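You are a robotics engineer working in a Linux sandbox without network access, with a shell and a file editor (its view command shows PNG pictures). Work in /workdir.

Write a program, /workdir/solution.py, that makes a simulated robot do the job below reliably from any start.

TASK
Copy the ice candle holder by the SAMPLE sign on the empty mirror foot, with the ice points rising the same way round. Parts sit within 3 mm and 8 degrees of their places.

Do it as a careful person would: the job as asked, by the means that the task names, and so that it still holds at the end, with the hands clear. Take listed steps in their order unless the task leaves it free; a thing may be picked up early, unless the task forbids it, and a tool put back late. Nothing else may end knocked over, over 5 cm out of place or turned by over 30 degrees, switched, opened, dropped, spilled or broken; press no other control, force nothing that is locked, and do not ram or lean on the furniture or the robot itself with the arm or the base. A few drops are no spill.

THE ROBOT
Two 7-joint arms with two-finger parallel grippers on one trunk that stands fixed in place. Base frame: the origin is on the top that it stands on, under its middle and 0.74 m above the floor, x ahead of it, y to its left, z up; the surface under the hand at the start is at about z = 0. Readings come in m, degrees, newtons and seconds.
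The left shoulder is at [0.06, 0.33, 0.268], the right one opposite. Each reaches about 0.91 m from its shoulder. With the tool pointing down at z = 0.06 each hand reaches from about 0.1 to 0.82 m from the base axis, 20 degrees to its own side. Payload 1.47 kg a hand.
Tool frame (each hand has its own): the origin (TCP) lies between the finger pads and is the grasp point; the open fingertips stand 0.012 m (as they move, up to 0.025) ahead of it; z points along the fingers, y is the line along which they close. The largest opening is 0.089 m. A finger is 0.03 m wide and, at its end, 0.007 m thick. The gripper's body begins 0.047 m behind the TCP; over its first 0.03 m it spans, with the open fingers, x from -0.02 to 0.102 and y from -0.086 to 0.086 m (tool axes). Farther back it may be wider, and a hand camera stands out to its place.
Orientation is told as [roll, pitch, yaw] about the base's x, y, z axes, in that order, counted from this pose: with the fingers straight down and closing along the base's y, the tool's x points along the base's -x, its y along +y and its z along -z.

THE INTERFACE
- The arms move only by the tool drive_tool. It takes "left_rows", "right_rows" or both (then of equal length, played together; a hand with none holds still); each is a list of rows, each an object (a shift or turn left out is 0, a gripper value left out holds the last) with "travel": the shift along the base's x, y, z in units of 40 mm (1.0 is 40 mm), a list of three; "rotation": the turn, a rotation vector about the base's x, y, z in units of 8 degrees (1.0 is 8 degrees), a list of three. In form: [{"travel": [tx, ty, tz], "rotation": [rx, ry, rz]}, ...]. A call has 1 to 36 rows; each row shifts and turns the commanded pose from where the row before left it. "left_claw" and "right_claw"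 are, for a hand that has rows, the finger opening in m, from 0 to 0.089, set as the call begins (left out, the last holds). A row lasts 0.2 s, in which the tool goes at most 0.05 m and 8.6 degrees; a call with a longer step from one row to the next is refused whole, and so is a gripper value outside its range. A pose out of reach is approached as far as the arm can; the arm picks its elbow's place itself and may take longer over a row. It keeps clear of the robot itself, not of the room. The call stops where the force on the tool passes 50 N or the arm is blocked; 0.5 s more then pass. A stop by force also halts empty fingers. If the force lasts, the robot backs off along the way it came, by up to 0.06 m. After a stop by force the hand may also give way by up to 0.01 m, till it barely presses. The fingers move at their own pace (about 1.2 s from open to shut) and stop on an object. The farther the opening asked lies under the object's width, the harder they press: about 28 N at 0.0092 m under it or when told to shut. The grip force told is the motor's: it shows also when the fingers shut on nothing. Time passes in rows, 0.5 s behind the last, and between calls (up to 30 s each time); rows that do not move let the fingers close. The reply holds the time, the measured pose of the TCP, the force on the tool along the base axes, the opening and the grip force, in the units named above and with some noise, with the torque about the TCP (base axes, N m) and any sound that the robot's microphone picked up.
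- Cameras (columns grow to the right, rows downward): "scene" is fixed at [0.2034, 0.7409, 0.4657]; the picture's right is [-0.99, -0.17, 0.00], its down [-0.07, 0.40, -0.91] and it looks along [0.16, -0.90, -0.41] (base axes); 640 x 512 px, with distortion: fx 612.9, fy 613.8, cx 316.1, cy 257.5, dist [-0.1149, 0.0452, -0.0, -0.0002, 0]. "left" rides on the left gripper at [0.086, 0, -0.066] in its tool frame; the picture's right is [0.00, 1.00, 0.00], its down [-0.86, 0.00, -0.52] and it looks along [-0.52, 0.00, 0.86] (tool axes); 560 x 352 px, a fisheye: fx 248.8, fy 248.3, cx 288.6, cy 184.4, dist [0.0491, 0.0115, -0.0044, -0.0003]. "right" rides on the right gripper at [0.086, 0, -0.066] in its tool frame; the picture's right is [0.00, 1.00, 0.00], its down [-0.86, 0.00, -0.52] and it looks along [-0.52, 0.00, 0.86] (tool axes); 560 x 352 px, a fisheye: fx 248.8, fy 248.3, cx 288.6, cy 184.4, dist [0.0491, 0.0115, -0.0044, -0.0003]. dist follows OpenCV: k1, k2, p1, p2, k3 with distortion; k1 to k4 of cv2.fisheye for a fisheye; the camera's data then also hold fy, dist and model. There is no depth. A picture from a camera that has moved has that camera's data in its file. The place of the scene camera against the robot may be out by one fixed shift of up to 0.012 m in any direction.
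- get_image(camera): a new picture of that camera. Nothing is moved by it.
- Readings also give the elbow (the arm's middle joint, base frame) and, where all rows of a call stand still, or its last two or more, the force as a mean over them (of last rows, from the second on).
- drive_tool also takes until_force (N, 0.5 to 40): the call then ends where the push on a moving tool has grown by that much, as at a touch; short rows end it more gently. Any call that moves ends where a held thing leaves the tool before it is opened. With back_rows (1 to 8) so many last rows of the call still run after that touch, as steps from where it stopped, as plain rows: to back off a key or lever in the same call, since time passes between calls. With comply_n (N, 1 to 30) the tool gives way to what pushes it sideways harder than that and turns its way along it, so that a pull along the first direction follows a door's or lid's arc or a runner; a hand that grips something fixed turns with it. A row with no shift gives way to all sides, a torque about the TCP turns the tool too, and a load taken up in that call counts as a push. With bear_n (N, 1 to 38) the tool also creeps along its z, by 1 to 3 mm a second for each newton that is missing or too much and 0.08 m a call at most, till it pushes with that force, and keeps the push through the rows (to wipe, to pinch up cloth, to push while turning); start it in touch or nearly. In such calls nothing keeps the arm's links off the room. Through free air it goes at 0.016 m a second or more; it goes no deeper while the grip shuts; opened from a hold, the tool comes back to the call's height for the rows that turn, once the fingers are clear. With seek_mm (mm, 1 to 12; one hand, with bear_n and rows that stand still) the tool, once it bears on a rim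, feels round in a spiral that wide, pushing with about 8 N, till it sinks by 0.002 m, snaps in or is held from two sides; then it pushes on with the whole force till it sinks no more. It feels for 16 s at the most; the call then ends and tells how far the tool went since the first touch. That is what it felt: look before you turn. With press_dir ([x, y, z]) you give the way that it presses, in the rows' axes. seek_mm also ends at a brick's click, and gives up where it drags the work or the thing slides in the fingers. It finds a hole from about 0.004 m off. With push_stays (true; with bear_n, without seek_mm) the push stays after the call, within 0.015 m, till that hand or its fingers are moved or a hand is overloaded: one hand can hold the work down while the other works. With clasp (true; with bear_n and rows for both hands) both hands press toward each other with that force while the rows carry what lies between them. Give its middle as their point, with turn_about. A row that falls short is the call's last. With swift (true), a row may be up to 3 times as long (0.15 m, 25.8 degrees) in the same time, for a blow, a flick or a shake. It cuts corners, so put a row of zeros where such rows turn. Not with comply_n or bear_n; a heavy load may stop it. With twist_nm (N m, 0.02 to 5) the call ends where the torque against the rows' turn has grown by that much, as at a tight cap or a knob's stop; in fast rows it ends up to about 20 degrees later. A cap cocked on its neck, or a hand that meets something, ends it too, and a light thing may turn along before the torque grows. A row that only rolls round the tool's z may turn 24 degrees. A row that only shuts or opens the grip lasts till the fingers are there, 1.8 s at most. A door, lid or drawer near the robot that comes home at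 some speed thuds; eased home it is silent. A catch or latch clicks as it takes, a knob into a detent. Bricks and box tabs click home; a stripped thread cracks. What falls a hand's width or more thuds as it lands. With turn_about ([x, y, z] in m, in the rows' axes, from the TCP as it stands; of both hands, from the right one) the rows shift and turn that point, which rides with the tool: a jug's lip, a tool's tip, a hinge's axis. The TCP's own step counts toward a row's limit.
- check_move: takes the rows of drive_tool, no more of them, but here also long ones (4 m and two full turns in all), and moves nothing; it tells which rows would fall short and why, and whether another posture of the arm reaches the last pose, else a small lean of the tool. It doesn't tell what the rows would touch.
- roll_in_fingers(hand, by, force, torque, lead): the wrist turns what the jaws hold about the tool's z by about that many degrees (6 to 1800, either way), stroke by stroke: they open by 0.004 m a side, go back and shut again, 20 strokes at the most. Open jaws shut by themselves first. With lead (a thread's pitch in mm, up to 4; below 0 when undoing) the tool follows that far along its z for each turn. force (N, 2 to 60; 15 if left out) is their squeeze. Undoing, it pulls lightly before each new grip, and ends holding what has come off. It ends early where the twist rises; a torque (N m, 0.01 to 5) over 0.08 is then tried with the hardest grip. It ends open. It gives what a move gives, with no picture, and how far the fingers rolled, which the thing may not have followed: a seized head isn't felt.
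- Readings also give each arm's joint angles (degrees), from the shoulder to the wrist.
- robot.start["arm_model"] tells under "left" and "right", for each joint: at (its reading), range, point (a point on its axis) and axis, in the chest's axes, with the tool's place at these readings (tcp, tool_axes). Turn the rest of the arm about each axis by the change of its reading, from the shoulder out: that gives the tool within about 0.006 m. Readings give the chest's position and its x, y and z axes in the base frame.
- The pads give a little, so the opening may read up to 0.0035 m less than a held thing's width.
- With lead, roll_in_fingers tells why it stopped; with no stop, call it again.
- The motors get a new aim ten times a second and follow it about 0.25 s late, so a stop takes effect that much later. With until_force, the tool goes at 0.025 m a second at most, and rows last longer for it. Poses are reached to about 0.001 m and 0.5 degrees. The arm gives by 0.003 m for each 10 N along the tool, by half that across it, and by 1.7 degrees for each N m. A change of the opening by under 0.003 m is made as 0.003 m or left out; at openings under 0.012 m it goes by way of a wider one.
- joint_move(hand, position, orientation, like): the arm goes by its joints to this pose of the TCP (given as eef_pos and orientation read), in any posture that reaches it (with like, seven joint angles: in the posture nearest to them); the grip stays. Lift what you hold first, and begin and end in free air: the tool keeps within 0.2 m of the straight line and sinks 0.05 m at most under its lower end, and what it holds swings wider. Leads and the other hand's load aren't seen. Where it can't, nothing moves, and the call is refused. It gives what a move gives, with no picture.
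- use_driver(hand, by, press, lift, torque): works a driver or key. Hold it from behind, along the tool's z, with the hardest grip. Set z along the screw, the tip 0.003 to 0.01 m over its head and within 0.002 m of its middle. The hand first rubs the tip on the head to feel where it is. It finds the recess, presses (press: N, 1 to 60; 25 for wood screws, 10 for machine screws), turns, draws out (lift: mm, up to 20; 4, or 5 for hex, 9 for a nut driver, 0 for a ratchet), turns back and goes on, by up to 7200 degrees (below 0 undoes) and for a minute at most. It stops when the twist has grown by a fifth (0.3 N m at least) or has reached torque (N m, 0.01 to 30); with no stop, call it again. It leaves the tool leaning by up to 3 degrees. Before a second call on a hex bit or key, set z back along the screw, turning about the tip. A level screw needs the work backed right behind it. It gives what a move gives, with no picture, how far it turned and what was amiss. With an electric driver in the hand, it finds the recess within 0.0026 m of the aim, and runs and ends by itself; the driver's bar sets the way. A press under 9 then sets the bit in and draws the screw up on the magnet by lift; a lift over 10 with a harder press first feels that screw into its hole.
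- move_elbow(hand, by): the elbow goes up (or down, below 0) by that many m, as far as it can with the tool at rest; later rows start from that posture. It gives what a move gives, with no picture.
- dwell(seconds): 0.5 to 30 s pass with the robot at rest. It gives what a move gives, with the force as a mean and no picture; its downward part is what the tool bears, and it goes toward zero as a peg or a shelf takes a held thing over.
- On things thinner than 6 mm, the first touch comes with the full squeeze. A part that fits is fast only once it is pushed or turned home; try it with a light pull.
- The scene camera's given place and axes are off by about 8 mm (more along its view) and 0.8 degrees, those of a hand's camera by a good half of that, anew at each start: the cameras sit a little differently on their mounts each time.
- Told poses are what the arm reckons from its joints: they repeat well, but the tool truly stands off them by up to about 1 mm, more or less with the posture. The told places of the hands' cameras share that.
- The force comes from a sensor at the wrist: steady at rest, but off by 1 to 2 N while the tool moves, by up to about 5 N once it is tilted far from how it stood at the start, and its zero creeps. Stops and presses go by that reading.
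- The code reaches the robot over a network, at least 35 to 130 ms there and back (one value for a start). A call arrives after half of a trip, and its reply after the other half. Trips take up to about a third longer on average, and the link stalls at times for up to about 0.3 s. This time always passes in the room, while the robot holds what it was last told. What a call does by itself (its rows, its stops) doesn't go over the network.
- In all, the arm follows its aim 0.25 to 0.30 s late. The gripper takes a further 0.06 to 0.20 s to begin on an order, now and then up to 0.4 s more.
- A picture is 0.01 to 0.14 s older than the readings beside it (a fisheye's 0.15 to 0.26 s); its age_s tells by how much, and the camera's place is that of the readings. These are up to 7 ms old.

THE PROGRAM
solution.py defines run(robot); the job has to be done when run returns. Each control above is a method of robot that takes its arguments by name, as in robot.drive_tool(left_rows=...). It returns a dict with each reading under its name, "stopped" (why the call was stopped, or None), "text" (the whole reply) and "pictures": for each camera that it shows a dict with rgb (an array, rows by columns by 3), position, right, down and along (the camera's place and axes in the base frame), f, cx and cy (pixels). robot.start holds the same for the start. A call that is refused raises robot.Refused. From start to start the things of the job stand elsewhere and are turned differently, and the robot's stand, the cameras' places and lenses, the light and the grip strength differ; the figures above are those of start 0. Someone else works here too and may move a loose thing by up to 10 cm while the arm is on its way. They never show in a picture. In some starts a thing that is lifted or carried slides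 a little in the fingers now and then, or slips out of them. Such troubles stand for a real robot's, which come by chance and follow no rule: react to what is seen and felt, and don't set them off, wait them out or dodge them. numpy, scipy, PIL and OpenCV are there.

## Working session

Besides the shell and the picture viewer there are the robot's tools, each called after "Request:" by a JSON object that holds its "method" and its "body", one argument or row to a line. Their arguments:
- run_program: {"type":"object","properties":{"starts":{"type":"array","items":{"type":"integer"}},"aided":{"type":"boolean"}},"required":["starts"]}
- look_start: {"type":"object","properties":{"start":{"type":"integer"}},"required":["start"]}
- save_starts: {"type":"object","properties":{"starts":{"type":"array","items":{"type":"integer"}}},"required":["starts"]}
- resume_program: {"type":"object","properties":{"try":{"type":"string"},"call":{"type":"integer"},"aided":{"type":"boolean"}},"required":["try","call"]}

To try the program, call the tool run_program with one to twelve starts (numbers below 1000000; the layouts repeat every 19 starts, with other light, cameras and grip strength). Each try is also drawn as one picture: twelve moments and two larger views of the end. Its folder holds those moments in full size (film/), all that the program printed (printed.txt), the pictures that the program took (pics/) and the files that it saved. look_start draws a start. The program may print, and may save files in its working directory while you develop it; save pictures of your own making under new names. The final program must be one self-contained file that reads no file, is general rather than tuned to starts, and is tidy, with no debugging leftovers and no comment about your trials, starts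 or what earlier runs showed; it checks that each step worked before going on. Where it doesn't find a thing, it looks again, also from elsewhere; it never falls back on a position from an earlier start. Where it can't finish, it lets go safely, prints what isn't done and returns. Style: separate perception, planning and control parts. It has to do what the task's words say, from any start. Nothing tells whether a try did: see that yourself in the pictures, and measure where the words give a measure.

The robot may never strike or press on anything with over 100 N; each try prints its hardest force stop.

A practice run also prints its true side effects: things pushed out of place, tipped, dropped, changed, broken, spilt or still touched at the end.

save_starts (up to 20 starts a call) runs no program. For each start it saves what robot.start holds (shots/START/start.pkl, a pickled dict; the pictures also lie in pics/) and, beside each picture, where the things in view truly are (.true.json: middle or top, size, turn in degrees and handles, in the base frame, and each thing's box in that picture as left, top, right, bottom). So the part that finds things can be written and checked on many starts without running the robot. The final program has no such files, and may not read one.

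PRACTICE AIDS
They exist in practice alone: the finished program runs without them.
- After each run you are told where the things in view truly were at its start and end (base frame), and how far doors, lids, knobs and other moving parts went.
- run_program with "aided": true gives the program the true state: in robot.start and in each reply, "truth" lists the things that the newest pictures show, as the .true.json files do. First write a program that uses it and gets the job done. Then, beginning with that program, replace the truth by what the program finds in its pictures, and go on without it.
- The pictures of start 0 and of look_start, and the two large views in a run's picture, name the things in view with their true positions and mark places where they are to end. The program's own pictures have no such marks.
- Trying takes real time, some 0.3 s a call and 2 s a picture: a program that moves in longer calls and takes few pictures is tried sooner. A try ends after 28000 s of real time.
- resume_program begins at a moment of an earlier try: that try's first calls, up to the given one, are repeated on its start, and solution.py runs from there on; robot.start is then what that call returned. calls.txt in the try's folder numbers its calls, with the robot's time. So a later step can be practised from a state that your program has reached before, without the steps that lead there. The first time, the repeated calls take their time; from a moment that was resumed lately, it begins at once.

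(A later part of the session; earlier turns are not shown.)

```bash
cd /workdir/src && sed -n 420,800p 20_perception.py
```

```text
def on_ground(shape, rotation):
    """The pose in which a body so turned touches level ground, with its middle over the origin."""
    middle = rotation @ shape.centre
    return pose_of([-middle[0], -middle[1], -(shape.surface @ rotation[2]).min()], rotation)


def lying_tilt(shape):
    """The tilt of a body that lies on the edge of its bottom and on its widest part."""
    return np.pi / 2 - np.arctan2(shape.radius - shape.radii[0], shape.heights[shape.radii.argmax()] + 1e-9)


def resting_tilts(thing):
    """A thing rests on its bottom, on its side (level, if its thin end is propped) or on its top."""
    shape = thing.shape
    toppled = np.pi - np.arctan2(shape.length - shape.bands[0][1], shape.radius)
    return np.unique(np.round([0, lying_tilt(shape), np.pi / 2, 0 if thing.is_point else toppled], 4))


def all_turns(tilts, most):
    """Rotations that tilt the z axis by these angles toward all sides, at most so many for each."""
    return [turn(yaw * Z) @ turn(tilt * Y) for tilt in tilts
            for yaw in np.linspace(0, 2 * np.pi, max(round(most * np.sin(tilt)), 1), False)]


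def guess_poses(hull, thing, places, tilts, count=7):
    """The poses with these tilts over the given places in which a thing fills the carved room best."""
    shape, random = thing.shape, np.random.default_rng(0)
    reach = shape.radius + 0.012
    cloud = random.uniform([-reach, -reach, -0.012], [reach, reach, shape.length + 0.012], (4000, 3))
    depth = shape.depth(cloud, filled=True)
    inner, shell = cloud[depth > 0.001][:80], cloud[(depth < -0.004) & (depth > -0.011)][:120]
    guesses = []
    for pose in (on_ground(shape, rotation) for rotation in all_turns(tilts, 24)):
        around = to_world(pose, shell)
        inside, around = places[:, None] + to_world(pose, inner), places[:, None] + around[around[:, 2] > 0.002]
        score = (hull.read(thing.colour, inside) ** 2).mean(1) - (hull.read(thing.colour, around) ** 2).mean(1)
        if thing.colour == "candle":
            score *= ramp(hull.read("purple", inside).mean(1), 0.03, 0.15)
        guesses += [(score[i], shifted(pose, places[i])) for i in np.argsort(-score)[:40] if score[i] > 0.15]
    chosen = []
    for _, pose in sorted(guesses, key=lambda guess: -guess[0]):
        if all(np.linalg.norm(to_world(pose, shape.centre) - to_world(other, shape.centre)) > 0.02
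               or pose[:3, 2] @ other[:3, 2] < 0.3 for other in chosen):
            chosen.append(pose)
            if len(chosen) == count:
                break
    return chosen


# How far a guessed pose may be off (shift and turn), and the tilts to try for a part that leans.
STANDING = np.array([0.003, 0.003, 0, 0, 0, 0.3])
ANY_WAY = np.array([0.002, 0.002, 0.003, 0.08, 0.08, 0.1])
LEANS = np.arange(20, 170, 20) * DEG

# The merit of a sighting is its outline's score plus its edges' agreement.
LEAST_MERIT = 0.65
GOOD_MERIT = 0.9
SURE_MERIT = 3.0


def stands(pose, within=4 * DEG):
    """Whether a body stands on either end."""
    return abs(pose[2, 2]) > np.cos(within)


def fit_resting(thing, pose, views, screens=()):
    """Fit a resting part by its edges; one that stands keeps its height and stays upright."""
    frame = pose_of(to_world(pose, thing.shape.centre), pose[:3, :3])
    leeway = (0.002, 0.002, 0.0002, 0, 0, 0.2) if stands(pose) else (0.002, 0.002, 0.002, 0.05, 0.05, 0.1)
    return fit_edges(thing.shape, pose, views, leeway, frame, screens)


def right_end_up(thing, pose, views):
    """The pose, for a tea light turned end for end if need be: its bottom is purple and its top is not."""
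    def purple_bottom(each):
        face = to_world(each, circle(LIGHT_RADIUS / 2, 0, 8))
        return sum(max(unit(each[:3, 3] - view.eye) @ each[:3, 2], 0)
                   * view.sees(face) @ (sample(view.masks["purple"], view.project(face)) - 0.5) for view in views)

    return max(pose, pose @ thing.shape.flip, key=purple_bottom) if thing.colour == "candle" else pose


def shows_purple_wall(pose, views):
    """Whether the wall of a tea light shows in this pose."""
    wall = to_world(pose, circle(LIGHT_RADIUS, LIGHT_BODY - 0.003, 24))
    return vote(views, wall, ["purple"])[0]["purple"].mean() > 0.25


def settle_guess(thing, guess, views):
    """The merit of a rough pose, and the thing in it once refined; upright unless a lean fits better."""
    views = nearest_views(views, to_world(guess, thing.shape.centre), 7)
    pose, score = climb(thing, guess, views, STANDING if stands(guess) else ANY_WAY)
    if stands(guess):
        leaning, leaning_score = climb(thing, pose, views, ANY_WAY * [1, 1, 1, 2, 2, 1])
        if leaning_score > score + 0.12 and not stands(leaning, 8 * DEG):
            pose, score = leaning, leaning_score
    fit = fit_resting(thing, right_end_up(thing, pose, views), views)
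    note("option", replace(thing, pose=fit.pose), score, fit.agreement)
    return score + fit.agreement, replace(thing, pose=fit.pose)


def tumble(thing, views):
    """Try all ways in which a thing may lean near its pose: the best merit, and the thing in that pose."""
    shape, views = thing.shape, nearest_views(views, thing.centre, 7)
    centre = to_world(climb(thing, thing.pose, views, np.repeat([0.005, 0.7], 3), rounds=12)[0], shape.centre)
    poses = pose_of(centre, all_turns(LEANS, 18)) @ pose_of(-shape.centre)
    for reaches in ((6, 4, 3), (4, 3, 2, 2)):
        fits = [fit_edges(shape, pose, views, np.repeat([0.003, 0.1], 3), pose_of(centre), (), reaches)
                for pose in poses]
        poses = np.array([fit.pose for fit in fits])
        merits = outline_scores(thing, poses, views) + [fit.agreement for fit in fits]
        poses = poses[np.argsort(-merits)[:4]]
    return merits.max(), replace(thing, pose=right_end_up(thing, poses[0], views))


def search_foot(thing, foot, views):
    """Look by edges for a thing that stands on the mirror: the best merit, and the thing in that pose."""
    views, cells = nearest_views(views, foot.centre, 7), GRID[::2, ::2, layer(BOARD_TOP + MIRROR_TOP)]
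    leeway = (0.004, 0.004, 0.002, 0.05, 0.05, 0)
    fits = [fit_edges(thing.shape, upright(cell), views, leeway, reaches=(5, 3))
            for cell in cells[flat_distance(cells, foot.centre) < FOOT_RADIUS]]
    fit = fit_edges(thing.shape, max(fits, key=lambda fit: fit.agreement).pose, views, leeway)
    return fit.agreement + outline_scores(thing, fit.pose[None], views)[0], replace(thing, pose=fit.pose)


def overlap(thing, other):
    """Whether the axis of one thing runs through the other."""
    if thing.pose is None or other.pose is None or flat_distance(thing.centre, other.centre) > 0.12:
        return False
    axis = to_world(thing.pose, np.linspace(0.003, thing.shape.length - 0.003, 20)[:, None] * Z)
    return other.shape.depth(to_local(other.pose, axis)).max() > 0


def shows_none(view, points, mask):
    """Whether a view has a good sight of the points and shows something else there."""
    seen = view.sees(points)
    return seen.mean() > 0.8 and sample(mask, view.project(points[seen])).mean() < 0.25


class Scene:
    """All that is known of the things on the table."""

    def __init__(self, columns):
        self.columns = columns
        self.points = [Thing(f"{round(1000 * length)} mm {colour} ice point", point_shape(length), colour,
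                             seat_depth=SOCKET_TOP - MIRROR_TOP)
                       for length, colour in zip(POINT_LENGTHS, POINT_COLOURS)]
        cup_seat = pose_of((TUBE_TOP - PEG_LENGTH) * Z)
        self.cup = Thing("candle cup", cup_shape(), "clear", seat=cup_seat, seat_depth=PEG_LENGTH)
        self.light = Thing("tea light", light_shape(), "candle", seat=shifted(cup_seat, BOWL_FLOOR * Z),
                           seat_depth=CUP_HEIGHT - BOWL_FLOOR)
        self.parts = [*self.points, self.cup, self.light]
        self.foot = Thing("mirror foot", foot_shape(), "clear")
        self.board = self.sample = self.sign = self.stand = None
        self.racks, self.sample_parts = [], []

    @property
    def seated(self):
        return [part for part in self.parts if part.seated]

    def off_robot(self, points):
        return np.all([flat_distance(points, column) > COLUMN_RADIUS + 0.008 for column in self.columns], axis=0)

    def over_foot(self, points):
        return flat_distance(points, self.foot.centre) < FOOT_RADIUS

    def ground(self, points):
        """The height of the table or the board under the points."""
        return BOARD_TOP * self.board.covers(points)

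    def update(self, views):
        """Find everything anew in views from all round the table."""
        self.board = calibrate(views, find_board(views))
        self.find_feet(Hull(views))
        for view in views:
            view.discount_mirror(self.foot.pose)
        hull = Hull(views)
        self.find_blocks(hull)
        self.find_parts(hull)

    def find_feet(self, hull):
        """Find the sample and the foot to build on, and give each point its socket."""
        discs = find_discs(hull, self.off_robot(GRID[:, :, 0]))
        if self.sample is not None:
            discs.sort(key=lambda disc: -flat_distance(disc, self.sample[:3, 3]))
        centre, sample_centre = discs
        views = nearest_views(hull.views, centre, 8)
        fit = fit_foot(self.foot, upright(centre), views, any_yaw=True)
        note("survey foot", fit.agreement)
        if fit.agreement < 0.1:
            raise Trouble("the sockets of the foot are not to be made out")
        bearing, way = read_sample(hull, sample_centre, self.points)
        self.sample = upright(sample_centre, bearing)
        standing = [point for point in self.points if point.seated]
        wanted = yaw_of(self.foot.pose) if standing else bearing
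        poses = np.array([fit.pose @ upright((0, 0, 0), k * SIXTH) for k in range(6)])
        merit = np.array([0.2 * (abs(wrap(yaw_of(pose) - wanted)) <= SIXTH / 2) for pose in poses])
        merit += sum(outline_scores(point, poses @ point.seat, views) for point in standing)
        self.move_foot(poses[merit.argmax()])
        if not standing:
            for rank, point in enumerate(self.points):
                point.seat = socket_pose(way * rank)
        self.sample_parts = [Thing("sample", part.shape, part.colour, self.sample @ part.seat)
                             for part in self.parts] + [Thing("sample", self.foot.shape, "clear", self.sample)]

    def find_blocks(self, hull):
        """Find the two racks, the cup's stand and the sign."""
        cells = GRID[:, :, 0]
        to_sample = flat_distance(cells, self.sample[:3, 3])
        free = self.board.covers(cells, -0.008)
        free &= np.minimum(flat_distance(cells, self.foot.centre), to_sample) > FOOT_RADIUS + CELL
        blocks = []
        for size in (RACK_SIZE, RACK_SIZE, STAND_SIZE):
            wood = hull.share["wood"][:, :, layer(BOARD_TOP + size[2])]
            blocks.append(match_block(ramp(wood, 0.5, 0.9) * free, size))
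            if blocks[-1]:
                free &= ~blocks[-1].covers(cells, CELL)
        self.racks, self.stand = [rack for rack in blocks[:2] if rack], blocks[2]
        white = ramp(hull.share["clear"][:, :, layer(BOARD_TOP + 0.002)], 0.6, 0.95)
        self.sign = match_block(white * (free & (to_sample < 0.2)), SIGN_SIZE)

    def resting_places(self, hull, thing):
        """Spots on the ground, on a rack or on the foot over which something unexplained shows."""
        cells = GRID[:, :, 0]
        name, least = ("purple", 0.2) if thing is self.light else (thing.colour, 0.6)
        likely = (hull.share[name][:, :, :layer(0.06)] > least).sum(2) >= 2
        likely &= self.off_robot(cells) & (flat_distance(cells, self.sample[:3, 3]) > FOOT_RADIUS)
        if self.sign:
            likely &= ~self.sign.covers(cells, CELL)
        places = cells[likely]
        places[:, 2] = self.ground(places)
        places[self.over_foot(places), 2] = BOARD_TOP + SOCKET_TOP
        for rack in self.racks:
            places[rack.covers(places), 2] = BOARD_TOP + RACK_SIZE[2]
            for pocket in to_world(rack.pose, np.outer(RACK_POCKETS, X)):
                places[flat_distance(places, pocket) < 0.011, 2] = BOARD_TOP + RACK_FLOOR
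        if self.stand:
            places[self.stand.covers(places), 2] = BOARD_TOP + STAND_SIZE[2]
            if thing is self.cup:
                places[flat_distance(places, self.stand.pose[:3, 3]) < 0.008, 2] -= PEG_LENGTH
        return places

    def loose_sightings(self, hull, part, tilts):
        """Where a part shows with one of these tilts; on the foot it may stand on a rim or on the mirror."""
        loose = replace(part, seated=False)
        guesses = guess_poses(hull, loose, self.resting_places(hull, part), tilts)
        guesses += [shifted(guess, (MIRROR_TOP - SOCKET_TOP) * Z)
                    for guess in guesses if stands(guess) and self.over_foot(guess[:3, 3])]
        return [settle_guess(loose, guess, hull.views) for guess in guesses]

    def sightings(self, hull, part):
        """Where a part may be: in its seat, resting somewhere else or out of sight; each with its merit."""
        in_seat, unseen = replace(part, pose=self.seat_pose(part), seated=True), replace(part, pose=None, seated=False)
        merit = self.seat_merit(part, nearest_views(hull.views, in_seat.centre, 7))
        if merit and part.seated:
            return [(SURE_MERIT, in_seat), (0, unseen)]
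        found = self.loose_sightings(hull, part, resting_tilts(part))
        if merit or part.seated:
            found.append((max(merit, LEAST_MERIT) + 0.3, in_seat))
        return found + [(LEAST_MERIT, unseen)]

    def odd_sightings(self, hull, part, sightings):
        """Where else a part may be: leaning on something, or on the mirror, which has the colour of the cup."""
        if part.is_point:
            return self.loose_sightings(hull, part, LEANS)
        found = [tumble(seen, hull.views) for _, seen in sightings
                 if seen.pose is not None and not seen.seated and self.board.covers(seen.centre)]
        if part is self.cup:
            found.append(search_foot(replace(part, seated=False), self.foot, hull.views))
        return found

    def best_set(self, sightings):
        """Of all sets with one sighting of each part in which no two overlap, the one of most merit."""
        sets = [[]]
        for options in sightings:
            sets = [chosen + [(merit, seen)] for chosen in sets for merit, seen in options
                    if not any(overlap(seen, other) for other in [each for _, each in chosen] + self.sample_parts)]
            sets = sorted(sets, key=lambda chosen: -sum(merit for merit, _ in chosen))[:60]
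        return sets[0]

    def find_parts(self, hull):
        sightings = [self.sightings(hull, part) for part in self.parts]
        for part, options, (merit, _) in zip(self.parts, sightings, self.best_set(sightings)):
            note("first pass", part.name, merit)
            if merit < GOOD_MERIT:
                options += self.odd_sightings(hull, part, options)
        for part, (_, seen) in zip(self.parts, self.best_set(sightings)):
            part.pose, part.seated = seen.pose, seen.seated

    def watch(self, view):
        """Make sure that the things in sight are still where they were."""
        things = [(thing.name, thing.surface[::5], view.masks["solid"])
                  for thing in (*self.parts, self.foot, self.sample_parts[-1]) if thing.pose is not None]
        things += [("rack, stand or sign", block.surface[::5], 1 - view.masks["board"]) for block in self.blocks]
        for name, points, mask in things:
            if np.linalg.norm(points[0] - view.eye) < 0.4 and shows_none(view, points, mask):
                raise Trouble(f"the {name} is no longer where it was")

    def follow_foot(self, views, load=()):
        """Refine the foot's pose from close views, if they show enough of it."""
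        fit = fit_foot(self.foot, self.foot.pose, views, [*self.others(), *load])
        note("foot", (fit.pose - self.foot.pose)[:3, 3] * 1000, yaw_of(inverse(self.foot.pose) @ fit.pose) / DEG, fit.agreement, fit.pieces_seen)
        if fit.pieces_seen < 15:
            return
        if fit.agreement < 0.2:
            raise Trouble("the mirror foot is no longer where it was")
        self.move_foot(fit.pose)

    def seat_merit(self, part, views):
        """How well views from several sides show a part in its seat; zero if they do not."""
        seat = self.seat_pose(part)
        if part is self.light and not shows_purple_wall(seat, views):
            return 0.0
        screens = [other for other in self.seated if other is not part]
        fit = fit_edges(part.shape, seat, views, (0.001, 0.001, 0.002, 0.02, 0.02, 0.03), None, screens)
        off = to_world(fit.pose, part.shape.centre) - to_world(seat, part.shape.centre)
        merit = fit.agreement + outline_scores(part, fit.pose[None], views)[0]
        note("seated?", part, merit, off * 1000, tilt_of(fit.pose) / DEG)
        in_place = np.all(np.abs(off) < (0.003, 0.003, 0.005)) and tilt_of(fit.pose) < 8 * DEG
        return merit if in_place and merit > (0.6 if part.is_point else 0.4) else 0.0

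    def seat_pose(self, part):
        return self.foot.pose @ part.seat

    def move_foot(self, pose):
        self.foot.pose = pose
        for part in self.seated:
            part.pose = self.seat_pose(part)

    @property
    def blocks(self):
        return [block for block in (*self.racks, self.stand, self.sign) if block]

    def others(self, *without):
        return [part for part in self.parts + self.sample_parts if part not in without and part.pose is not None]

    def obstacles(self, *without):
        """Points on all surfaces above the ground, the named parts aside."""
        clouds = [thing.surface for thing in (*self.others(*without), self.foot, *self.blocks)]
        corners = self.board.top_corners
        return np.vstack(clouds + [np.linspace(a, b, 200) for a, b in zip(corners, np.roll(corners, 1, 0))])


def locate_closely(part, views, screens):
    """A resting part's pose from close views, turned about its axis as nearly as before as its shape allows."""
    pose, score = climb(part, part.pose, views, STANDING if stands(part.pose) else ANY_WAY / 2)
    starts = [pose @ upright((0, 0, 0), yaw) for yaw in (np.arange(4) * 15 * DEG if part.is_point else [0])]
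    fit = max((fit_resting(part, start, views, screens) for start in starts), key=lambda fit: fit.agreement)
    note("close", score, fit.agreement, replace(part, pose=fit.pose), "up", fit.pose[2, :3])
    if score < 0.2 or fit.agreement < 0.25:
        raise Trouble(f"the {part.name} is no longer where it was")
    if stands(fit.pose):
        fit = fit_resting(part, fit.pose, views[-1:], screens)
    spin = yaw_of(inverse(part.pose) @ fit.pose)
    return fit.pose @ upright((0, 0, 0), wrap(spin, SIXTH) * part.is_point - spin)


def fit_in_hand(shape, held, view, reaches=(2, 2)):
    """Refine a pose in the tool frame; its merit comes first and is told mostly by the edges that a slip would move."""
    frame, leeway = view.tool @ pad_frame(view.opening), (0.0004, 0.001, 0.0004, 0.005, 0.01, 0.005)
    pose = fit_edges(shape, view.tool @ held, [view], leeway, frame, (), reaches).pose
    points, found, normal, weight = sight_edges(view, shape, pose, 2, ())
    miss = ((view.project(to_world(pose, points)) - found) * normal).sum(1)
    share = 0.15 + normal[:, 1] ** 2
    return np.sum(share * ramp(weight, 0, 0.15) * np.exp(-miss ** 2)) / (share.sum() + 1), inverse(view.tool) @ pose


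def locate_in_hand(part, held, view):
    """A part's pose in the tool frame; between the pads it can only slide down along them and pivot."""
    down = -view.tool[2, :3] * [1, 0, 1]
    changes = [[*(slide * down), 0, pivot, 0] for slide in np.arange(-0.002, 0.019, 0.002)
               for pivot in np.arange(-18, 19, 3) * DEG]
    rough = [fit_in_hand(part.shape, start, view, (3,)) for start in nudged(held, changes, pad_frame(view.opening))]
    kept = fit_in_hand(part.shape, held, view)
    fits = [fit_in_hand(part.shape, start, view) for _, start in sorted(rough, key=lambda fit: -fit[0])[:8]]
    now = max([kept, *fits], key=lambda fit: fit[0] + 0.12 * (fit is kept))[1]
    note("in hand", (now - held)[:3, 3] * 1000, turn_vector(now[:3, :3] @ held[:3, :3].T) / DEG, kept[0], max(f[0] for f in fits), view.opening, replace(part, pose=view.tool @ now))
    return now
```

```bash
cd /workdir/src && cat 30_planning.py
```

```text
# ======================================================================================
# Planning
# ======================================================================================

CLEAR_HEIGHT = 0.137  # above the tallest thing on the board
RELEASE_GAP = 0.008  # how far the fingers open to let go
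WORK_AREA = (0.66, 0.58)  # how far ahead and aside a hand may go


def split_turn(tool):
    """A tool's orientation as a yaw and the lean (a rotation vector) that follows it."""
    lean = turn_between(-Z, tool[:3, 2])
    yaw = yaw_of(turn(-lean) @ tool[:3, :3] @ TOOL_DOWN)
    return yaw, turn(-yaw * Z) @ lean


def tool_pose(position, yaw, lean=(0, 0, 0)):
    return pose_of(position, turn(yaw * Z) @ turn(lean) @ TOOL_DOWN)


class Reach:
    """Paths for one arm: round its own column, and the way round that its wrist can wind."""

    def __init__(self, shoulder, side):
        self.column, self.height, self.side = np.array([*shoulder[:2], 0]), shoulder[2], side

    def coordinates(self, tool, near=np.pi):
        """Bearing, radius, height, winding of the wrist (its range is 0 to 2 pi) and lean."""
        x, y, z = tool[:3, 3] - self.column
        yaw, lean = split_turn(tool)
        bearing = np.arctan2(y, x)
        return np.r_[bearing, np.hypot(x, y), z, near + wrap(self.side * (yaw - bearing) - near), lean]

    def tool(self, coordinates):
        bearing, radius, height, winding = coordinates[:4]
        position = self.column + [radius * np.cos(bearing), radius * np.sin(bearing), height]
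        return tool_pose(position, bearing + self.side * winding, coordinates[4:])

    def path(self, start, wrist, waypoints, stride, sweep):
        """Poses through the waypoints, at most a stride and a sweep apart."""
        poses, here = [start], self.coordinates(start, wrist + np.pi)
        for waypoint in waypoints:
            there = self.coordinates(waypoint, here[3])
            if abs(there[3] - here[3]) > 25 * DEG:
                there = self.coordinates(waypoint)
            probe = np.array([self.tool(each) for each in np.linspace(here, there, 9)])
            longest = np.linalg.norm(np.diff(probe[:, :3, 3], axis=0), axis=1).max()
            turns = Rotation.from_matrix(probe[:, :3, :3])
            count = int(8.1 * max(longest / stride, (turns[1:] * turns[:-1].inv()).magnitude().max() / sweep)) + 1
            poses += [self.tool(each) for each in np.linspace(here, there, count + 1)[1:]]
            here = there
        return poses

    def posture(self, tool):
        """With the elbow up: the wrist's place, its distance from the shoulder, its bend and its winding."""
        wrist = hub = to_world(tool, -WRIST_BACK * Z)
        for _ in range(3):
            arm = wrist - self.column - self.height * Z
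            span, outward = np.linalg.norm(arm), unit((hub - self.column) * [1, 1, 0])
            cosine = (FOREARM ** 2 + span ** 2 - UPPER_ARM ** 2) / (2 * FOREARM * span)
            pitch = np.arctan2(arm[2], arm @ outward) - np.arccos(min(cosine, 1)) - FOREARM_KINK
            across = unit((np.cos(pitch) * outward + np.sin(pitch) * Z) @ tool[:3, :2])
            wrist = hub - WRIST_OFFSET * tool[:3, :2] @ across
        bend = tool[:3, 2] @ (np.sin(pitch) * outward - np.cos(pitch) * Z)
        return wrist, span, bend, np.arctan2(across[1], across[0])

    def strain(self, tool, room):
        """A cost for poses near the ends of the arm's range, or in which it comes near the robot or the things."""
        wrist, span, bend, winding = self.posture(tool)
        if room.tree.query(wrist, distance_upper_bound=WRIST_RADIUS)[0] < WRIST_RADIUS or wrist[2] < WRIST_RADIUS:
            return np.inf
        if not in_work_area(tool):
            return np.inf
        body = np.vstack([wrist, to_world(tool, [-0.1 * Z, -WRIST_BACK * Z, CAMERA_PLACE])])
        crowding = min(flat_distance(body, column).min() for column in room.scene.columns)
        return (span + 3 * ramp(span, 0.54, 0.65) + 3 * ramp(-bend, -0.35, 0.1) + 4 * ramp(-crowding, -0.2, -0.1) ** 2
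                + ramp(abs(winding), 100 * DEG, 175 * DEG) ** 2 * (2 + 4 * ramp(-span, -0.3, -0.18))
                + np.interp(-self.side * body[2, 1], (0.03, 0.12, 0.6), (0, 0.5, 8)))


def hand_corners(opening):
    picks = np.array(list(product((0, 1), repeat=3)))
    return hand_boxes(opening)[:, picks, np.arange(3)].reshape(-1, 3)


def fingertip_corners(opening):
    return hand_corners(opening)[:16]


def in_work_area(tool, corners=hand_corners(WIDEST)):
    """Whether the whole hand is over the near part of the table, away from the walls round it."""
    return np.all(np.abs(to_world(tool, corners)[:, :2]) < WORK_AREA)


def box_distance(points, boxes):
    """The least signed distance from any of the points to any of the boxes."""
    least = np.inf
    for low, high in boxes:
        excess = np.maximum(low - points, points - high)
        outside = np.sqrt((np.maximum(excess, 0) ** 2).sum(1))
        least = min(least, np.where(outside > 0, outside, excess.max(1)).min(initial=np.inf))
    return least


class Room:
    """The free space round the things, the named parts aside."""

    AMPLE = 0.012

    def __init__(self, scene, *without):
        self.scene = scene
        self.cloud = scene.obstacles(*without)
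        self.tree = cKDTree(self.cloud)

    def clearance(self, tool, opening):
        """The gap between the hand and the things (AMPLE at most); below zero if it meets the ground."""
        boxes, corners = hand_boxes(opening), to_world(tool, hand_corners(opening))
        above = corners[:, 2] - self.scene.ground(corners)
        if above.min() < 0.001 or above[8 * FINGER_BOXES:].min() < 0.008:
            return -1.0
        if not self.scene.off_robot(corners[corners[:, 2] < 0.1]).all():
            return -1.0
        points = to_local(tool, self.cloud[self.cloud[:, 2] > corners[:, 2].min() - self.AMPLE])
        low, high = boxes.min((0, 1)) - self.AMPLE, boxes.max((0, 1)) + self.AMPLE
        points = points[np.all((points > low) & (points < high), axis=1)]
        fingers = box_distance(points[np.abs(points[:, 0]) < 0.03], boxes[:FINGER_BOXES])
        body = box_distance(points[points[:, 2] < -0.03], boxes[FINGER_BOXES:])
        return min(fingers, body - 0.004, self.AMPLE)

    def free_spots(self, near, count=4):
        """Level places with room round them, to set a part down on that comes from near by."""
        spots = GRID[::3, ::3, 0].reshape(-1, 3).copy()
        spots = spots[(spots[:, 0] > 0.24) & (spots[:, 0] < 0.54) & (np.abs(spots[:, 1]) < 0.32)]
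        board = self.scene.board
        spots = spots[(board.covers(spots, -0.03) | ~board.covers(spots, 0.04)) & (flat_distance(spots, near) > 0.04)]
        spots[:, 2] = self.scene.ground(spots)
        room = cKDTree(self.cloud[self.cloud[:, 2] > BOARD_TOP + 0.001, :2]).query(spots[:, :2])[0]
        merit = np.minimum(room, 0.06) + 0.015 * board.covers(spots) - 0.04 * flat_distance(spots, near)
        merit[room < 0.03] = -np.inf
        for column in self.scene.columns:
            merit[flat_distance(spots, column) < 0.25] = -np.inf
        chosen = []
        while len(chosen) < count and np.isfinite(merit.max()):
            chosen.append(spots[merit.argmax()])
            merit[flat_distance(spots, chosen[-1]) < 0.08] = -np.inf
        return chosen


def tightness(clearance):
    """The cost of a narrow gap."""
    return 4 * (1 - clearance / Room.AMPLE) ** 3


def raised(tool, opening, load=None):
    """The pose straight above this one in which the hand and its load clear everything."""
    points = hand_corners(opening) if load is None else np.vstack([hand_corners(opening), load])
    return shifted(tool, max(CLEAR_HEIGHT - to_world(tool, points)[:, 2].min(), 0) * Z)


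def survey_poses(side, attempt):
    """Tool poses from which one hand's camera sees its half of the table; others at each attempt."""
    lookouts = ((0.22, 0.12, 10), (0.20, 0.03, 80), (0.38, 0.0, 90), (0.34, 0.25, 110),
                (0.32, 0.14, 180), (0.52, 0.14, 190), (0.38, 0.37, 240))
    shift = np.array([0.015, 0.02, -0.012]) * (attempt % 3)
    return [tool_pose(([x, y, 0.3] + shift) * [1, side, 1], side * (yaw + 8 * (attempt % 4)) * DEG, 15 * DEG * Y)
            @ pose_of(-CAMERA_PLACE) for x, y, yaw in lookouts]


def inspection_poses(centre, reach):
    """Tool poses from which the camera sees the holder from three sides."""
    bearing = reach.coordinates(pose_of(centre, TOOL_DOWN))[0]
    return [tool_pose([*centre[:2], 0.165], bearing + winding * DEG) @ pose_of(0.02 * X) for winding in (60, 180, 300)]


def side_views(point, tool):
    """Tool poses near this one from which the camera sees a point from another direction."""
    level = tool_pose(point * [1, 1, 0], split_turn(tool)[0])
    poses = sorted((level @ pose_of([-0.04, sideways, 0]) for sideways in (0.06, -0.06)), key=lambda p: abs(p[1, 3]))
    poses += [tool @ pose_of([0, sideways, -0.1]) for sideways in (0.05, -0.05, 0)]
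    return [raised(pose, WIDEST) for pose in poses]


def showing_poses(room, reach, tool, load):
    """Poses level with this one, best first, in which the camera sees the load before bare ground."""
    rays = unit(load[::5] - CAMERA_PLACE) @ tool[:3, :3].T

    def cost(pose):
        behind = cKDTree(unit(room.cloud[::3] - to_world(pose, CAMERA_PLACE)))
        clutter = np.mean(behind.query(rays, distance_upper_bound=0.07)[0] < 0.07)
        over_sample = flat_distance(pose[:3, 3], room.scene.sample[:3, 3]) < 0.1
        return 3 * clutter + over_sample + 2 * flat_distance(pose[:3, 3], tool[:3, 3]) + 0.5 * reach.strain(pose, room)

    poses = [shifted(tool, (x, y, 0)) for x, y in product(np.arange(-5, 6) * 0.03, repeat=2)]
    costs = np.array([cost(pose) for pose in poses])
    return [poses[i] for i in np.argsort(costs)[:12:3] if np.isfinite(costs[i])]


def is_upright(part):
    return tilt_of(part.pose) < 40 * DEG


def is_lying(part):
    return 40 * DEG <= tilt_of(part.pose) < 150 * DEG


@dataclass
class Grasp:
    """The tool's pose in the part's frame, the width held and the opening before."""
    pose: np.ndarray
    width: float
    opening: float
    cost: float

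    @property
    def lowest(self):
        """How near the fingers come to the plane of the part's bottom."""
        return to_world(self.pose, fingertip_corners(self.width))[:, 2].min()


def held_length(shape, pose, width):
    """The length over which the pads touch a part."""
    heights = shape.grip_heights(0.0005)
    x, _, z = to_local(pose, heights[2 * shape.radius_at(heights) > width - 0.001, None] * Z).T
    return 0.0005 * np.sum((np.abs(x) < PAD_HALF) & (z < finger_reach(width)) & (z > finger_reach(width) - 0.04))


def grips_from_above(part):
    """Ways to take a part that stands on either end: across its flats, the hand leaning along the pads."""
    shape, (low, high) = part.shape, part.shape.bands[0]
    width = POINT_WIDTH if part.is_point else 2 * shape.radius
    yaws = (np.arange(6) + 0.5) * SIXTH if part.is_point else np.arange(24) * 15 * DEG
    if part.is_point:
        leans, depths, slide = (0, 15, -15, 30, -30, 45, -45), (0.022, 0.017, 0.013), 0.009
    elif is_upright(part):
        leans, depths, slide = (0, 20, -20), (0.013,) if low > 0 else (0.009, 0.013), 0.009
    else:
        leans, depths, slide = (-20, -30, 35, 45, 55), (0.006, 0.008, 0.010), -0.018
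    frame = pose_of() if is_upright(part) else shape.flip
    for yaw, lean, depth in product(yaws, np.array(leans) * DEG, depths):
        pose = frame @ tool_pose((high - depth) * Z, yaw, lean * Y)
        cost = abs(lean) * (2.5 if part.is_point else 8) * is_upright(part)
        yield pose @ pose_of([-slide * np.sin(lean), 0, -finger_reach(width)]), width, cost


def grips_from_the_side(part, scene):
    """Ways to take a lying part: pads level, the hand leaning along it, fingertips well below its axis."""
    shape, axis = part.shape, part.pose[:3, 2]
    level = np.cross(Z, axis) @ part.pose[:3, :3]
    roll = np.arctan2(level[1], level[0]) - np.pi / 2
    if part.is_point:
        roll -= wrap(roll, SIXTH / 2)
    across_flats = part.is_point and abs(wrap(roll + np.pi / 2, SIXTH)) < DEG
    for yaw, lean, height in product((roll, roll + np.pi), np.arange(-180, 180, 10) * DEG, shape.grip_heights(0.005)):
        radius = shape.radius_at(height)
        width = POINT_WIDTH if across_flats else 2 * radius
        tool = part.pose @ tool_pose(height * Z, yaw, lean * Y) @ pose_of(-finger_reach(width) * Z)
        if tool[2, 2] > -0.45:
            continue
        tips = to_world(tool, fingertip_corners(width + 0.008))
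        up = unit(np.cross(axis, tool[:3, 1]))
        for sink in (0.9,) if part.is_point else (0.9, 0.6, 0.35):
            wanted = to_world(part.pose, height * Z)[2] - sink * radius - tips[:, 2].min()
            lift = max(wanted, (scene.ground(tips) - tips[:, 2]).max())
            if lift < wanted + 0.003:
                yield inverse(part.pose) @ shifted(tool, (lift + 0.0015) * up / up[2]), width, 2 * (0.9 - sink)


def find_grasps(part, room):
    """All grasps with which the open hand fits round the part where it is."""
    grasps = []
    for pose, width, cost in grips_from_the_side(part, room.scene) if is_lying(part) else grips_from_above(part):
        length = held_length(part.shape, pose, width)
        if length < (0.009 if part.is_point else 0.006):
            continue
        boxes = np.vstack([hand_boxes(width + 0.006)[:PAD_BOXES], hand_boxes(width)[PAD_BOXES:]])
        if box_distance(to_local(pose, part.shape.surface), boxes) < 0.002:
            continue
        cost += 80 * max(0.02 - length, 0) + 2 * (1 + (part.pose @ pose)[2, 2])
        choices = []
        for gap, penalty in ((0.018, 0), (0.010, 0.4), (0.005, 1.2)):
            clearance = room.clearance(part.pose @ pose, width + gap)
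            if clearance > 0.0005:
                choices.append(Grasp(pose, width, width + gap, cost + penalty + tightness(clearance)))
            if clearance > 0.008 or clearance < -0.007:
                break
        if choices:
            grasps.append(min(choices, key=lambda grasp: grasp.cost))
    return sorted(grasps, key=lambda grasp: grasp.cost)


def blockers(scene, part, find_ways):
    """The loose neighbours that leave fewer ways to get at a part, the worst first."""
    near = [other for other in scene.parts if other in scene.others(part) and not other.seated
            and flat_distance(other.centre, part.centre) < 0.15]
    most = len(find_ways(part, Room(scene, part, *near)))
    left = {other: len(find_ways(part, Room(scene, part, *set(near) - {other}))) for other in near}
    return sorted((other for other in near if left[other] < most), key=left.get)


SEAT, STAND, LAY = "seat", "stand", "lay"


@dataclass
class Transfer:
    """One part taken with one grasp to its seat, or to a free spot to stand or lie there."""
    part: Thing
    hand: str
    grasp: Grasp
    origin: np.ndarray
    goal: np.ndarray
    purpose: str
    cost: float

    @property
    def load(self):
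        """Points on the held part, in the tool frame."""
        return to_local(self.grasp.pose, self.part.shape.surface)

    def lifted(self, pose):
        """The tool's pose that holds the part high above this pose of it."""
        return raised(pose @ self.grasp.pose, self.grasp.width, self.load)

    def way_there(self):
        pick = self.origin @ self.grasp.pose
        return [raised(pick, WIDEST), pick]

    def way_on(self):
        return [self.lifted(self.origin), self.lifted(self.goal), self.goal @ self.grasp.pose]

    def way(self):
        return self.way_there() + self.way_on()

    def likeness(self):
        """Keys that transfers of a part share if they begin or end in a like posture, or have the same purpose."""
        ends = [(self.hand, end, *np.rint(tool[:2, 3] / 0.1), *np.rint(3 * tool[:2, 2]), *np.rint(tool[:2, 1]))
                for end, tool in enumerate((self.origin @ self.grasp.pose, self.goal @ self.grasp.pose))]
        return [(self.part.name, key) for key in (*ends, self.purpose)]


def goals_for(scene, part, grasp, purpose, spots):
    """The poses in which a part may be let go from this grasp."""
    if purpose == SEAT:
        if grasp.lowest < part.seat_depth + (-0.003 if part is scene.light else 0.002):
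            return []
        count = 6 if part.is_point else 24
        return [scene.seat_pose(part) @ upright((0, 0, 0), k * 2 * np.pi / count) for k in range(count)]
    if purpose == STAND:
        return [upright(spot, yaw) for spot in spots for yaw in np.arange(12) * 30 * DEG if grasp.lowest > 0.003]
    # A cup that stood on its rim is turned only so far that it sinks onto its peg.
    tilt = lying_tilt(part.shape) if part.is_point or tilt_of(part.pose) < 120 * DEG else 100 * DEG
    roll = np.pi / 2 - np.arctan2(grasp.pose[1, 1], grasp.pose[0, 1])
    roll += np.pi * (turn(roll * Z)[0] @ grasp.pose[:3, 2] < 0)
    roll -= wrap(roll, SIXTH) * part.is_point
    lying = on_ground(part.shape, turn(tilt * Y) @ turn(roll * Z))
    return [upright(spot, yaw) @ lying for spot in spots for yaw in np.arange(12) * 30 * DEG]


def cost_of_raising(room, part, reaches):
    """What it will cost to take a lying part with the hand leaning over its top, so as to stand it up."""
    yaw, place = np.arctan2(part.pose[1, 2], part.pose[0, 2]), part.centre + 0.022 * Z
    tools = (tool_pose(place, yaw, 60 * DEG * Y), tool_pose(place, yaw + np.pi, -30 * DEG * Y))
    return 4 + min(10, *(2 * tightness(room.clearance(tool, 2 * part.shape.radius + 0.01)) + reach.strain(tool, room)
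                         for tool in tools for reach in reaches.values()))


def key_of(values):
    return np.rint(values * 1000).astype(int).tobytes()


def plan_transfers(room, part, grasps, purpose, reaches):
    """Transfers that seat the part, stand it up or lay it elsewhere."""
    scene, spots = room.scene, room.free_spots(part.centre)
    transfers, known, later, used = [], {}, {}, 0
    for grasp in grasps:
        pick = part.pose @ grasp.pose
        at_pick = {hand: reach.strain(pick, room) for hand, reach in reaches.items()}
        drop = max(part.seat_depth + 0.002 - grasp.lowest, 0) * (purpose == SEAT)
        before = len(transfers)
        for goal in goals_for(scene, part, grasp, purpose, spots):
            place = shifted(goal @ grasp.pose, drop * Z)
            key = key_of(place)
            if key not in known:
                clearance = room.clearance(place, grasp.width + RELEASE_GAP)
                fits = clearance > (0.0015 if purpose == SEAT else 0.005)
                known[key] = {hand: tightness(clearance) + 2 * (1 + place[2, 2]) + reach.strain(place, room)
                              for hand, reach in reaches.items() if fits}
            axis = key_of(goal[:, 2:])
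            if purpose == LAY and axis not in later:
                later[axis] = cost_of_raising(room, replace(part, pose=goal), reaches)
            way = 2 * flat_distance(pick[:3, 3], place[:3, 3]) + 0.1 * (1 - pick[:3, 1] @ place[:3, 1])
            for hand, at_place in known[key].items():
                cost = grasp.cost + at_pick[hand] + at_place + way + later.get(axis, 0)
                if np.isfinite(cost):
                    transfers.append(Transfer(part, hand, grasp, part.pose, goal, purpose, cost))
        used += len(transfers) > before
        if used == 90:
            break
    return transfers


@dataclass
class Push:
    """The shut fingers set down beside a lying part, and the shift by which they then push it."""
    part: Thing
    start: np.ndarray
    shift: np.ndarray
    cost: float
    hand: str = None

    def way(self):
        return [raised(self.start, 0), self.start, shifted(self.start, self.shift)]

    def likeness(self):
        return [(self.part.name, self.hand, *np.rint(self.start[:2, 1])), (self.part.name, *np.rint(unit(self.shift)))]


def find_pushes(part, room):
    """Pushes that take a lying part away from the things that keep the fingers from it."""
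    if not is_lying(part):
        return []
    shape, surface = part.shape, part.surface
    waist = to_world(part.pose, np.mean(shape.bands[0]) * Z)
    near = room.cloud[flat_distance(room.cloud, part.centre) < 0.12]

    def cost_of(shift):
        passed = to_local(part.pose, near - np.linspace(0.1, 1, 10)[:, None, None] * shift)
        to_robot = min(flat_distance(waist + shift, column) for column in room.scene.columns)
        return (500 * shape.depth(passed, filled=True).max(initial=-0.002) + 20 * np.linalg.norm(shift)
                - 150 * min(room.tree.query(waist + shift)[0], shape.radius + 0.025) - 50 * min(to_robot, 0.25))

    shifts = np.vstack([circle(length, 0, 24) for length in (0.02, 0.035, 0.05)])
    costs, pushes = np.array([cost_of(shift) for shift in shifts]), []
    for i, quarter, lean, depth in product(np.argsort(costs)[:30], range(4), (0, 25 * DEG), (0.3, 0.7, 1.2)):
        way, level = unit(shifts[i]), surface[:, 2].max() - depth * shape.radius
        heading = upright([*waist[:2], level], np.arctan2(way[1], way[0]))
        start = heading @ pose_of(rotation=turn(lean * Y)) @ tool_pose(finger_reach(0) * Z, quarter * np.pi / 2)
        start = shifted(start, (level - to_world(start, fingertip_corners(0))[:, 2].min()) * Z)
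        while box_distance(to_local(start, surface), hand_boxes(0)[:PAD_BOXES]) < 0.003:
            start = shifted(start, -0.002 * way)
        shift = shifts[i] + 0.004 * way
        clearance = min(room.clearance(shifted(start, share * shift), 0) for share in (0, 0.5, 1))
        if clearance > -0.0005:
            cost = costs[i] + tightness(clearance) / 2 - 2 * depth + lean + 0.3 * (quarter % 2)
            pushes.append(Push(part, start, shift, cost))
    return pushes


def plan_pushes(room, part, reaches):
    pushes = [replace(push, hand=hand, cost=push.cost + reach.strain(push.start, room))
              for push in find_pushes(part, room) for hand, reach in reaches.items()]
    return [push for push in pushes if np.isfinite(push.cost)]


def next_try(touches, tool):
    """The sideways offset at which to try a seat next, given the offsets and heights of the misses so far.

    Distances are least sure along the camera's view, so the search begins and spreads that way; it goes on
    from the spot where the part slid deepest.
    """
    axes = turn(split_turn(tool)[0] * Z)
    lattice = np.array([(i + (j + 1) % 2 / 2, 0.87 * j, 0) for i, j in product(range(-5, 6), repeat=2)])
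    spots, centre = 0.0011 * lattice @ axes.T, 0.0005 * axes[:, 0]
    if touches:
        offsets, heights = (np.array(values) for values in zip(*touches))
        spots = spots[cKDTree(offsets).query(spots)[0] > 0.0006]
        if np.ptp(heights) > 0.0007:
            centre += 1.3 * (offsets[heights.argmin()] - centre)
    return spots[np.linalg.norm((spots - centre) @ axes * [0.7, 1, 0] - 0.0001 * X, axis=1).argmin()]


def purposes_for(scene, part):
    """What may be done with a part, in groups, the best first. A cup is not stood up on its narrow peg."""
    if is_upright(part):
        return [[SEAT], [STAND]]
    return [[SEAT if part is scene.cup else STAND, LAY]]
```

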